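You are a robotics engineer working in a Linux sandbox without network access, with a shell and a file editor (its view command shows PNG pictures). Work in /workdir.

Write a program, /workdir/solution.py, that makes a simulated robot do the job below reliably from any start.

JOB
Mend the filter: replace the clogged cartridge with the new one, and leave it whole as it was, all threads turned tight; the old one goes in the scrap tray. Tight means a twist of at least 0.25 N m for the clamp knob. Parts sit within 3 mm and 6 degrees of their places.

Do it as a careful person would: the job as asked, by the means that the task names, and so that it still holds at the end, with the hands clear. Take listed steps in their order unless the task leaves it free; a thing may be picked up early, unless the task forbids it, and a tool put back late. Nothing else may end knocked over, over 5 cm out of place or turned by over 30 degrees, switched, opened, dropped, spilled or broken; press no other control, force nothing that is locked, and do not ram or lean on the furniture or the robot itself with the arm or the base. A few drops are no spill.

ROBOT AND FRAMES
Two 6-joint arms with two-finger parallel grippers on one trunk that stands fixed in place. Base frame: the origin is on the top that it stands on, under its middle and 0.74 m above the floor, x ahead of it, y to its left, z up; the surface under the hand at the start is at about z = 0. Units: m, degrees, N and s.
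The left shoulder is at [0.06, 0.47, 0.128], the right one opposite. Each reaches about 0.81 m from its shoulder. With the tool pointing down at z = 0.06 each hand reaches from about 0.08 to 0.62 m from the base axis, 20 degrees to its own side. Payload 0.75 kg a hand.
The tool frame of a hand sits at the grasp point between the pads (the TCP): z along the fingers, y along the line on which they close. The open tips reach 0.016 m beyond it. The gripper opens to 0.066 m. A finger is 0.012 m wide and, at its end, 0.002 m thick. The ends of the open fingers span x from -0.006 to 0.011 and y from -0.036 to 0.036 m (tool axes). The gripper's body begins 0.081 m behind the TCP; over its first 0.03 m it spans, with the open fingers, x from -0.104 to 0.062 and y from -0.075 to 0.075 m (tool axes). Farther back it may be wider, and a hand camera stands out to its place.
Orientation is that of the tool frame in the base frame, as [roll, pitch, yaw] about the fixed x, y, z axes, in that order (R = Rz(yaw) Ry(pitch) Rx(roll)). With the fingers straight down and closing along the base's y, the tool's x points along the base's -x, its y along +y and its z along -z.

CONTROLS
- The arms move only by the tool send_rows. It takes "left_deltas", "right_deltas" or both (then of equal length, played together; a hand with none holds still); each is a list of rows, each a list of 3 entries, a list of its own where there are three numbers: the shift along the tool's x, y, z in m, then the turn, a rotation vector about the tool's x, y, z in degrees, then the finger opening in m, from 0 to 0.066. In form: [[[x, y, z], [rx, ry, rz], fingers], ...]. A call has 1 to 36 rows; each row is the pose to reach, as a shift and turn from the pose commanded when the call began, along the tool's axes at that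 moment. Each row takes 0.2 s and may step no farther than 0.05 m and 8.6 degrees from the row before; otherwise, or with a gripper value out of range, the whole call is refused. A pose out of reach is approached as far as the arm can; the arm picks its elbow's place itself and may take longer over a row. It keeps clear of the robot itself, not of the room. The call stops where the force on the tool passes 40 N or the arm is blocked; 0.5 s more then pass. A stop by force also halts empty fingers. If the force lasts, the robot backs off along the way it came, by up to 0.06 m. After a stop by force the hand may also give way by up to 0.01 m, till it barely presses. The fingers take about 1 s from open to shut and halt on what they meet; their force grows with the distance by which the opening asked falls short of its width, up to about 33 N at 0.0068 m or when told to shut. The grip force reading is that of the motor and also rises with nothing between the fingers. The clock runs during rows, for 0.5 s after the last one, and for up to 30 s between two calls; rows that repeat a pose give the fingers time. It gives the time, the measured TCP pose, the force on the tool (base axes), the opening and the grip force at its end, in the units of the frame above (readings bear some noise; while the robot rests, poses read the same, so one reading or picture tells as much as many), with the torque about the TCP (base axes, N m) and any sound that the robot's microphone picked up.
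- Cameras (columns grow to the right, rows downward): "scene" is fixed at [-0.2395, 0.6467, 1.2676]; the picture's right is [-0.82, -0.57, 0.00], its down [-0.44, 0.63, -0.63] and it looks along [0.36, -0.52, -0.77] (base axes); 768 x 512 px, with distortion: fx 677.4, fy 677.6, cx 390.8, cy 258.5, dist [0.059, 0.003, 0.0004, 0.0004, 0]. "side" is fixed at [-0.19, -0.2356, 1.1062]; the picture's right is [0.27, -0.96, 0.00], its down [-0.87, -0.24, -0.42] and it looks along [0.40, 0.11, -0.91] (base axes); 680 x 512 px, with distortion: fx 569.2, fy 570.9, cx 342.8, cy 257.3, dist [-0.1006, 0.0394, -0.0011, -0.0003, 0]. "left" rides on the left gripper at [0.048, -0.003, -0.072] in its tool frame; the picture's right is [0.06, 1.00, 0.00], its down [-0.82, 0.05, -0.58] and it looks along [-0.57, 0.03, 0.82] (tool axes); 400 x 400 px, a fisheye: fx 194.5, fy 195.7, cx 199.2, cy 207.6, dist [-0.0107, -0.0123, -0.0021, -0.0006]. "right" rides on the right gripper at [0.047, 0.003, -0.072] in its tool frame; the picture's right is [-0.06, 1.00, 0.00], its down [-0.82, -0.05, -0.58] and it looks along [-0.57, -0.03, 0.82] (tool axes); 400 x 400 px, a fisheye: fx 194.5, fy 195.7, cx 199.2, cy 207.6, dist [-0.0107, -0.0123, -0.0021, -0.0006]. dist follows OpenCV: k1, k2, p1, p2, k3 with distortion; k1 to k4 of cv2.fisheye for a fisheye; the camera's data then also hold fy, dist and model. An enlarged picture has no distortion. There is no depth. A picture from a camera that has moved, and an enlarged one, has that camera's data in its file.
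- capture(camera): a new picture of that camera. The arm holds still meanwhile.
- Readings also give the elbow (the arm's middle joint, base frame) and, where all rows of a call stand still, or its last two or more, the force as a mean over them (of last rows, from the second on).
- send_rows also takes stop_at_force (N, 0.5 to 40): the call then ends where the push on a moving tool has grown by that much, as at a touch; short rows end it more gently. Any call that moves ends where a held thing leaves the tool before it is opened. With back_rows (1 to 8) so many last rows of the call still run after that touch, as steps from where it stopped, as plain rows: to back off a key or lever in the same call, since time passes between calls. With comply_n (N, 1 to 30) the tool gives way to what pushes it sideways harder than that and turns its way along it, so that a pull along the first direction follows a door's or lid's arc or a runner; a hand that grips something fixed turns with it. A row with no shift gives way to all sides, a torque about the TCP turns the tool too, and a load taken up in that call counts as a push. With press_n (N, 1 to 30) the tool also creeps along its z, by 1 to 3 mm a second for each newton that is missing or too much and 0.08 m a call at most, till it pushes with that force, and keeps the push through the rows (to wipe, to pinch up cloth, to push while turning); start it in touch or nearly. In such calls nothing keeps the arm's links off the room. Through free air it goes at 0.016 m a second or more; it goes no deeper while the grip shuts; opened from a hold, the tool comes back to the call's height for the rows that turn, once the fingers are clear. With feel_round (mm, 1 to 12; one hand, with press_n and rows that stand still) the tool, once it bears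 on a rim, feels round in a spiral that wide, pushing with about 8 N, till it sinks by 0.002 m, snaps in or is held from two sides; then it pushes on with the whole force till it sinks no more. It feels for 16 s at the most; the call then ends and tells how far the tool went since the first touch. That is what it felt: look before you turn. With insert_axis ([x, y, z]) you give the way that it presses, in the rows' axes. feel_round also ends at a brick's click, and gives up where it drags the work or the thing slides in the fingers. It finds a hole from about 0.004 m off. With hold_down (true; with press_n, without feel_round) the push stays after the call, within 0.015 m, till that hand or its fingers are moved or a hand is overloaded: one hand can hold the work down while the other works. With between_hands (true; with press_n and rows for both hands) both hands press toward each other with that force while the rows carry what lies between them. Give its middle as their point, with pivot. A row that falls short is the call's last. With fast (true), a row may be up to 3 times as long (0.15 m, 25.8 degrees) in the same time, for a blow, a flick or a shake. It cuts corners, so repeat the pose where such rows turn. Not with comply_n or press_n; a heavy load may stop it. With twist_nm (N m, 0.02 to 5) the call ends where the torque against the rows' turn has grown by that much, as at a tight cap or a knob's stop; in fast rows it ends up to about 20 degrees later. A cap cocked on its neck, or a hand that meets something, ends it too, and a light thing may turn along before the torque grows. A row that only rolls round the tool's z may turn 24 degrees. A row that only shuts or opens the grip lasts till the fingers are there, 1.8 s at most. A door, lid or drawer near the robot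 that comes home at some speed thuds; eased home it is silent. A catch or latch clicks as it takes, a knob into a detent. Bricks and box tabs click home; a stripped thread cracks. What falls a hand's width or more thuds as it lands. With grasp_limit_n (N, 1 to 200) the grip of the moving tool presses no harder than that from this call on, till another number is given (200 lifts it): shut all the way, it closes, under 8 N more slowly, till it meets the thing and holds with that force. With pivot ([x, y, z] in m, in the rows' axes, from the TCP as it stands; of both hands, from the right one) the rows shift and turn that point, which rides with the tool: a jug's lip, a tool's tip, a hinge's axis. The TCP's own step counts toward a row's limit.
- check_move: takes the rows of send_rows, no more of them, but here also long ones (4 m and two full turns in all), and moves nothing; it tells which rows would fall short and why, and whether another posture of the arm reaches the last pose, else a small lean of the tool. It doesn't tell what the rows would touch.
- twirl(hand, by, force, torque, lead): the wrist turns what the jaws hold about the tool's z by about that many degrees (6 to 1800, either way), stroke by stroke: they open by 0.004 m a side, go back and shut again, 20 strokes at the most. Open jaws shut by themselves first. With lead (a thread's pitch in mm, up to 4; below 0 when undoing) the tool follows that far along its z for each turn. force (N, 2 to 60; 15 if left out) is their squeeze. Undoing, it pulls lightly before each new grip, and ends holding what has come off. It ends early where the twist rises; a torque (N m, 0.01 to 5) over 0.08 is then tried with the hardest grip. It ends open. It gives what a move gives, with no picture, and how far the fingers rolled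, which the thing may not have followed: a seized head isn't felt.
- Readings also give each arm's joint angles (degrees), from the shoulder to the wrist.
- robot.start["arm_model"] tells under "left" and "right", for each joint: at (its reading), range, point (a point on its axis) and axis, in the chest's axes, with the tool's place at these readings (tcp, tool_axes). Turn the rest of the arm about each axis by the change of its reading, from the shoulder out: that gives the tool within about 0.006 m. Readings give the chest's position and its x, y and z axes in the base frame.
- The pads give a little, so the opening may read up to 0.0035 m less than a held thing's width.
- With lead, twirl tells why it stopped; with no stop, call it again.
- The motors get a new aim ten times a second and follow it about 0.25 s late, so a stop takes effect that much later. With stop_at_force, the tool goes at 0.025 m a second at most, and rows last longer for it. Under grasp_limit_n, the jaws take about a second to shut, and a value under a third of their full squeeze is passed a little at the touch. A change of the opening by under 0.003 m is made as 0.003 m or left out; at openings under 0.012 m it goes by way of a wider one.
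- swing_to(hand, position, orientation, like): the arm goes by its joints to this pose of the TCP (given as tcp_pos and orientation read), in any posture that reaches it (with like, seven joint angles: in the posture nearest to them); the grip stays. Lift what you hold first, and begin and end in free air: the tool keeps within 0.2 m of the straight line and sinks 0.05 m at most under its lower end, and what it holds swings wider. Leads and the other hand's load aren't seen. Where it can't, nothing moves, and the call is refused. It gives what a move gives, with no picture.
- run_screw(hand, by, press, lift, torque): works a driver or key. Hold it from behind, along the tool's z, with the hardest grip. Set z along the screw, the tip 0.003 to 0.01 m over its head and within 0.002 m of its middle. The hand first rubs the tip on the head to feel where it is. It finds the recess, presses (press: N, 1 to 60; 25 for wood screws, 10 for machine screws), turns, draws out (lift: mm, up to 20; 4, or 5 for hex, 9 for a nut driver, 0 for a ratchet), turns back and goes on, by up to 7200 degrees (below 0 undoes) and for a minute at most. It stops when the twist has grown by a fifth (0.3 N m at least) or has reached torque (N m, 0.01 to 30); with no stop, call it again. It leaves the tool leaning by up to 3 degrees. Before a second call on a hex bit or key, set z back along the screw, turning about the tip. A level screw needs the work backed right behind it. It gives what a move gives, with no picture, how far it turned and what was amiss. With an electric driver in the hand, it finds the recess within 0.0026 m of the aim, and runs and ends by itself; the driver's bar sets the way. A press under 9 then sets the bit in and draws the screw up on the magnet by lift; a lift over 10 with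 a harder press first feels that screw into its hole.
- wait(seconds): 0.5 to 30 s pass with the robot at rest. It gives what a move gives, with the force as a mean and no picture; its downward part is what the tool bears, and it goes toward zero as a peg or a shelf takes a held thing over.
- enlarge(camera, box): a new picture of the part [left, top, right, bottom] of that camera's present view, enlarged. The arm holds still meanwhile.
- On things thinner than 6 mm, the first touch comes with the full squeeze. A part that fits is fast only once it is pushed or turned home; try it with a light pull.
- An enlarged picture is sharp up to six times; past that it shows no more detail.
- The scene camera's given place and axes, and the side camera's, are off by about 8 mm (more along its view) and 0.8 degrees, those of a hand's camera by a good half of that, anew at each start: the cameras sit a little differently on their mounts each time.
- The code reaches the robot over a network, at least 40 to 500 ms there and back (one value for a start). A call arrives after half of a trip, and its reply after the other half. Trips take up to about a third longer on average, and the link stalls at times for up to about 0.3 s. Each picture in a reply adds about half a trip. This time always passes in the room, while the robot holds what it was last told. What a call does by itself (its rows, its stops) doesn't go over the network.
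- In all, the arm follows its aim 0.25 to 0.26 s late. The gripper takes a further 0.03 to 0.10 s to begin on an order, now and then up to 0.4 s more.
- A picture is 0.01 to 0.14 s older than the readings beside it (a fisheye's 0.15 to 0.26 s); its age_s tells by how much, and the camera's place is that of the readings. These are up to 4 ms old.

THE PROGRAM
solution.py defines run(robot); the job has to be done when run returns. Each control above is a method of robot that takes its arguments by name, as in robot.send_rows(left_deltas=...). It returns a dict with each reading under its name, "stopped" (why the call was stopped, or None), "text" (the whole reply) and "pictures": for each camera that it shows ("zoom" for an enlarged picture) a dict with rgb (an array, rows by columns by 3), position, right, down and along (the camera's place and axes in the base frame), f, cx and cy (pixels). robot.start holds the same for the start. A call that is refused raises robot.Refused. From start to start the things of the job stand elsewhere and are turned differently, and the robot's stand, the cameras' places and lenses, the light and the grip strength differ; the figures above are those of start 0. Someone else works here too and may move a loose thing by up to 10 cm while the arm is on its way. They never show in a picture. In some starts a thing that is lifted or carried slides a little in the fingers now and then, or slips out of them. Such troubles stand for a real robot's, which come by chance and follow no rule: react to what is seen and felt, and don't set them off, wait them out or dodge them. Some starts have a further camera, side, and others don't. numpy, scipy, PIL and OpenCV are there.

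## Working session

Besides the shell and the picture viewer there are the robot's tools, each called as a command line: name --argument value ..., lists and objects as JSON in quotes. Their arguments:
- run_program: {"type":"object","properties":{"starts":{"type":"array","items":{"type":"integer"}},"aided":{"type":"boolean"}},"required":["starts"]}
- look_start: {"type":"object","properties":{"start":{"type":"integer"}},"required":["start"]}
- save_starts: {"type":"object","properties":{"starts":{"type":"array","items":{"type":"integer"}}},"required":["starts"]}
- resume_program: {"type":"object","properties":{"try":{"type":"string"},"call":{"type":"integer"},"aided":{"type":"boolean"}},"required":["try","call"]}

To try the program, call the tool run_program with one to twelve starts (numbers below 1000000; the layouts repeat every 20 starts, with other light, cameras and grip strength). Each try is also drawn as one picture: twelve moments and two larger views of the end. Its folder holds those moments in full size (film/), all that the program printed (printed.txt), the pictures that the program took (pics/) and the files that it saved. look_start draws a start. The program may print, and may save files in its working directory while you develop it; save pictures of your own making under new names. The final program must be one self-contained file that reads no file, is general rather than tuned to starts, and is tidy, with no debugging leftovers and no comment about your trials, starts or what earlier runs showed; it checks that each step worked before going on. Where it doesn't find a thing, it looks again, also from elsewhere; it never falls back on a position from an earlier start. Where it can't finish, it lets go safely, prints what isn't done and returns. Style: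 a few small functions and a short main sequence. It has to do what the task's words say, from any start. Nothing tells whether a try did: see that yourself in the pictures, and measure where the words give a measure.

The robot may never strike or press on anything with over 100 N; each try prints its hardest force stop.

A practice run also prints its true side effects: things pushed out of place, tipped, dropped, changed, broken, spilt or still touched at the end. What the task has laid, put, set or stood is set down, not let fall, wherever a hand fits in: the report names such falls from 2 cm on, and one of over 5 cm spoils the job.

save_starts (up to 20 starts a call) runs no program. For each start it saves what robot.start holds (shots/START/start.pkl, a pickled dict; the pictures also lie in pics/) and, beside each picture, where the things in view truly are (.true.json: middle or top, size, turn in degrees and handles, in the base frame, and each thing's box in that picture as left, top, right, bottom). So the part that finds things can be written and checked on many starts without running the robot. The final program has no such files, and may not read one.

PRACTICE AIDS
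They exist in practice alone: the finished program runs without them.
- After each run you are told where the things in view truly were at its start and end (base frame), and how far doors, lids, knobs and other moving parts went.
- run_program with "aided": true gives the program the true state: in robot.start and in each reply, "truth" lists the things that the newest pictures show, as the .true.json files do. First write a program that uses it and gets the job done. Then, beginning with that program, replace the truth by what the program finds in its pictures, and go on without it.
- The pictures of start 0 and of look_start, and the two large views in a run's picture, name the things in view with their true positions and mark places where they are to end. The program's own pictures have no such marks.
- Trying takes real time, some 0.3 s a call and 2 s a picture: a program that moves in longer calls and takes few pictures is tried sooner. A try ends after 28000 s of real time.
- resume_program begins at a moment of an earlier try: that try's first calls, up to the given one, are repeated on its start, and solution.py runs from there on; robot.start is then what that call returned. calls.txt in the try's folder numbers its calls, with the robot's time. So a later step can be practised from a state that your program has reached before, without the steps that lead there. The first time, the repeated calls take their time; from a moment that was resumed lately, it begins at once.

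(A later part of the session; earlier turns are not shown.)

View /workdir/ring_035.png

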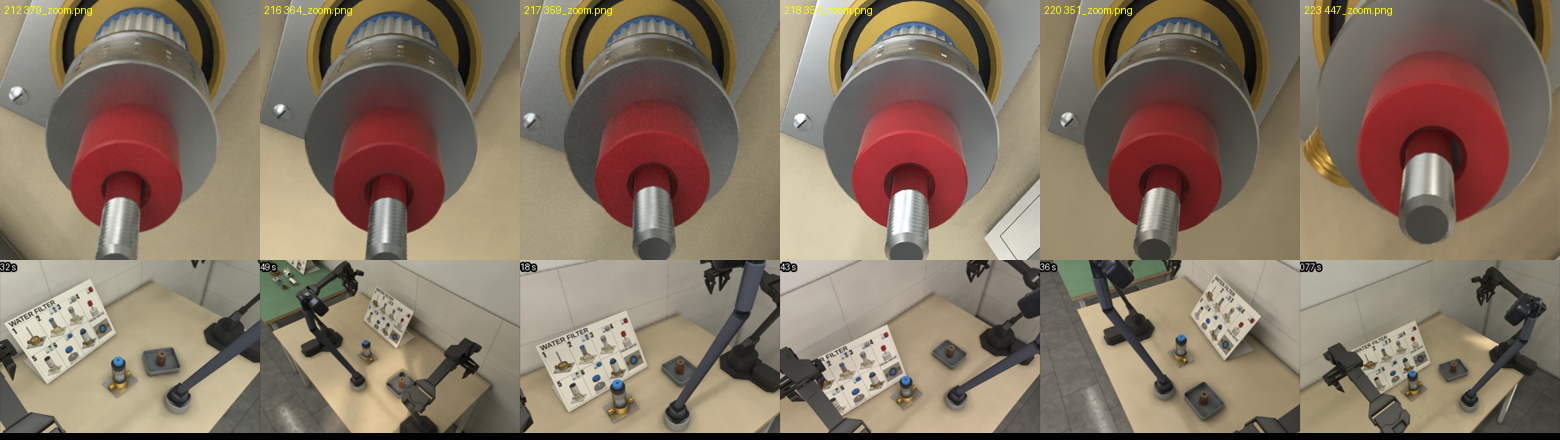

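View /workdir/sheet_213.png

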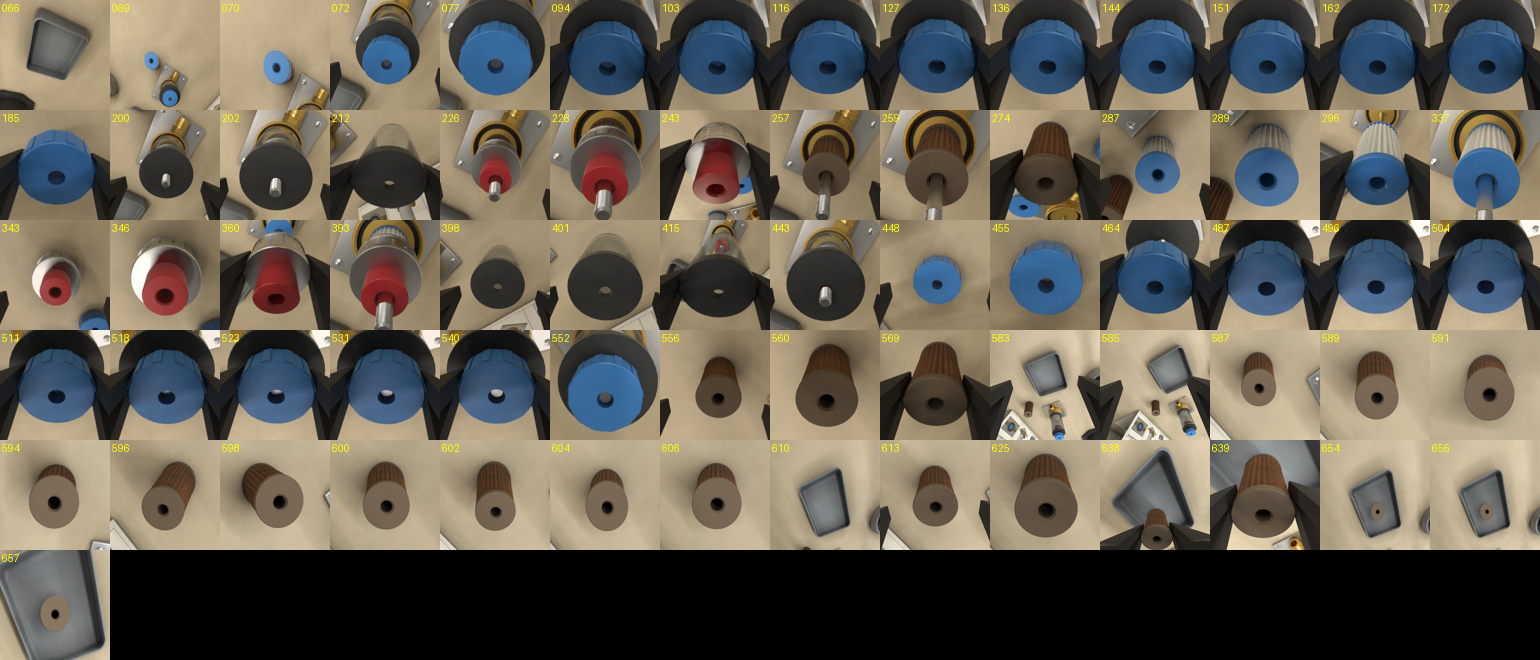

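View /workdir/sheet_221.png

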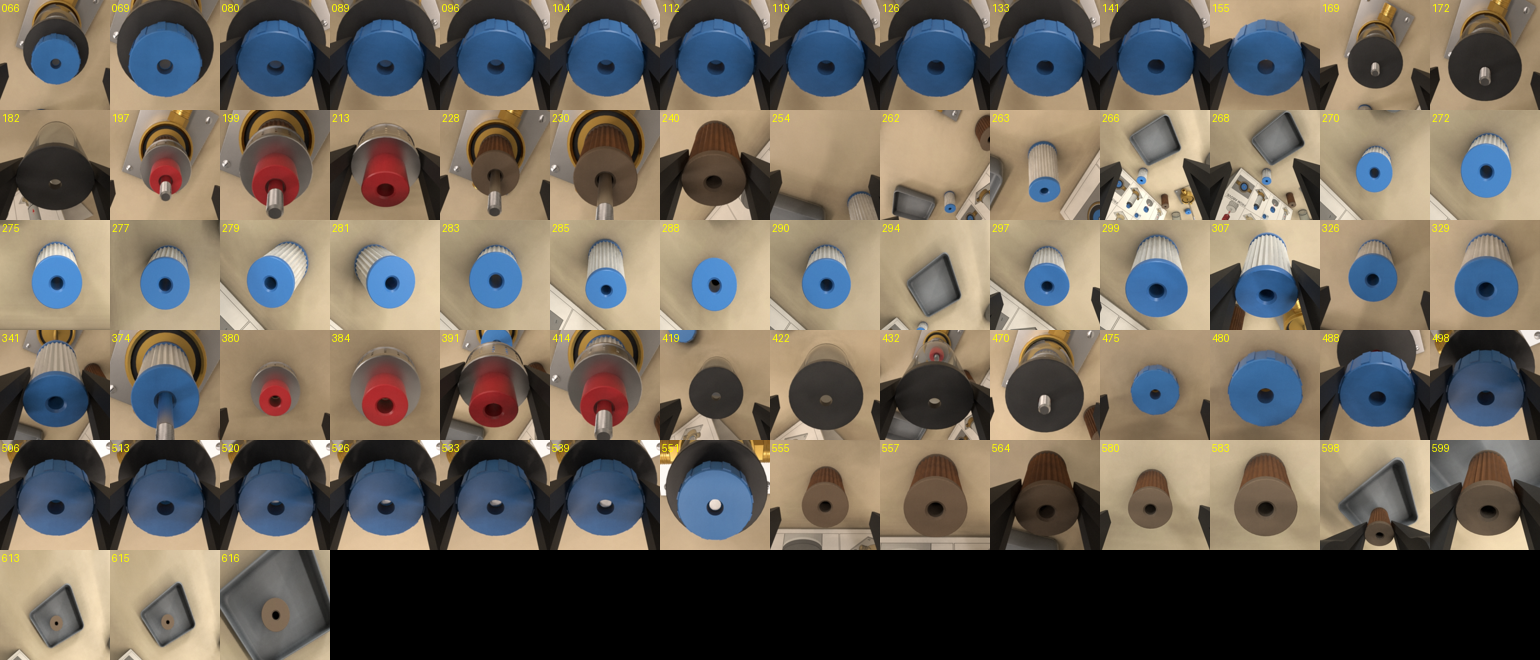

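View /workdir/sheet_223.png

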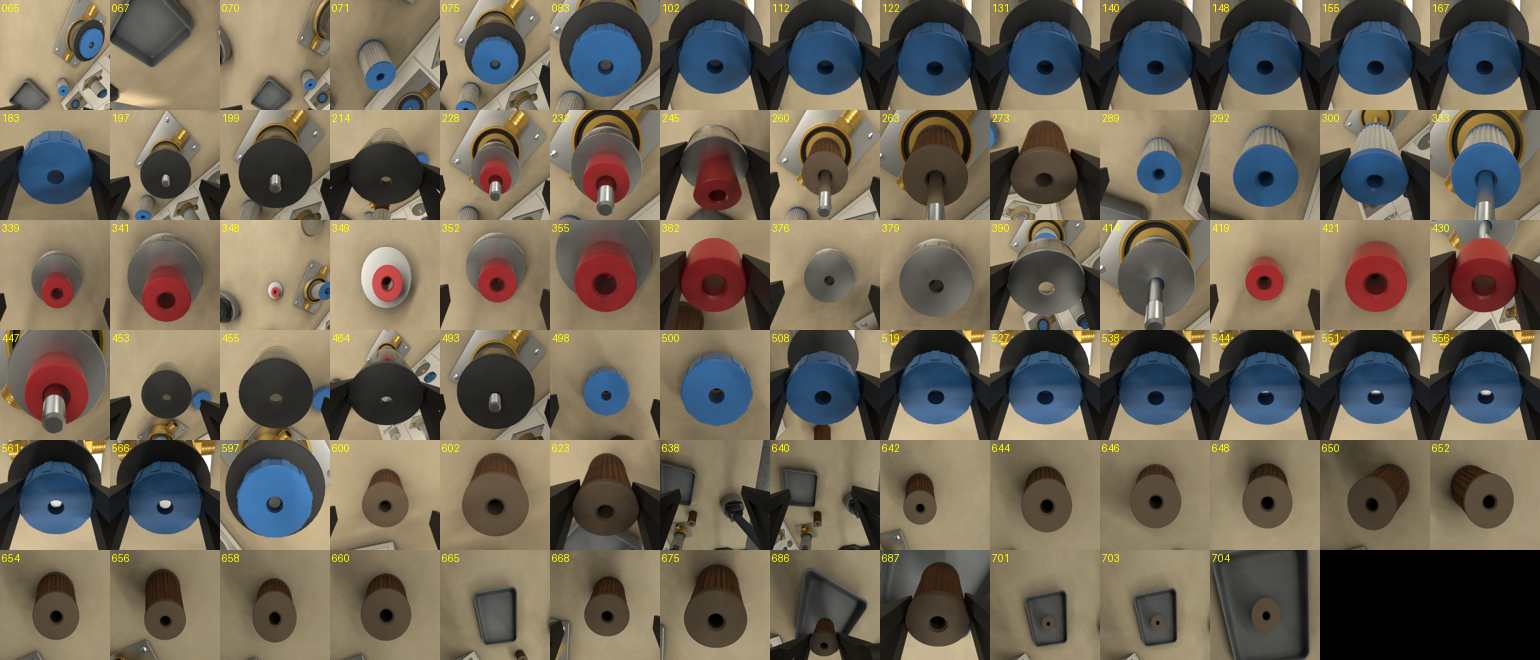

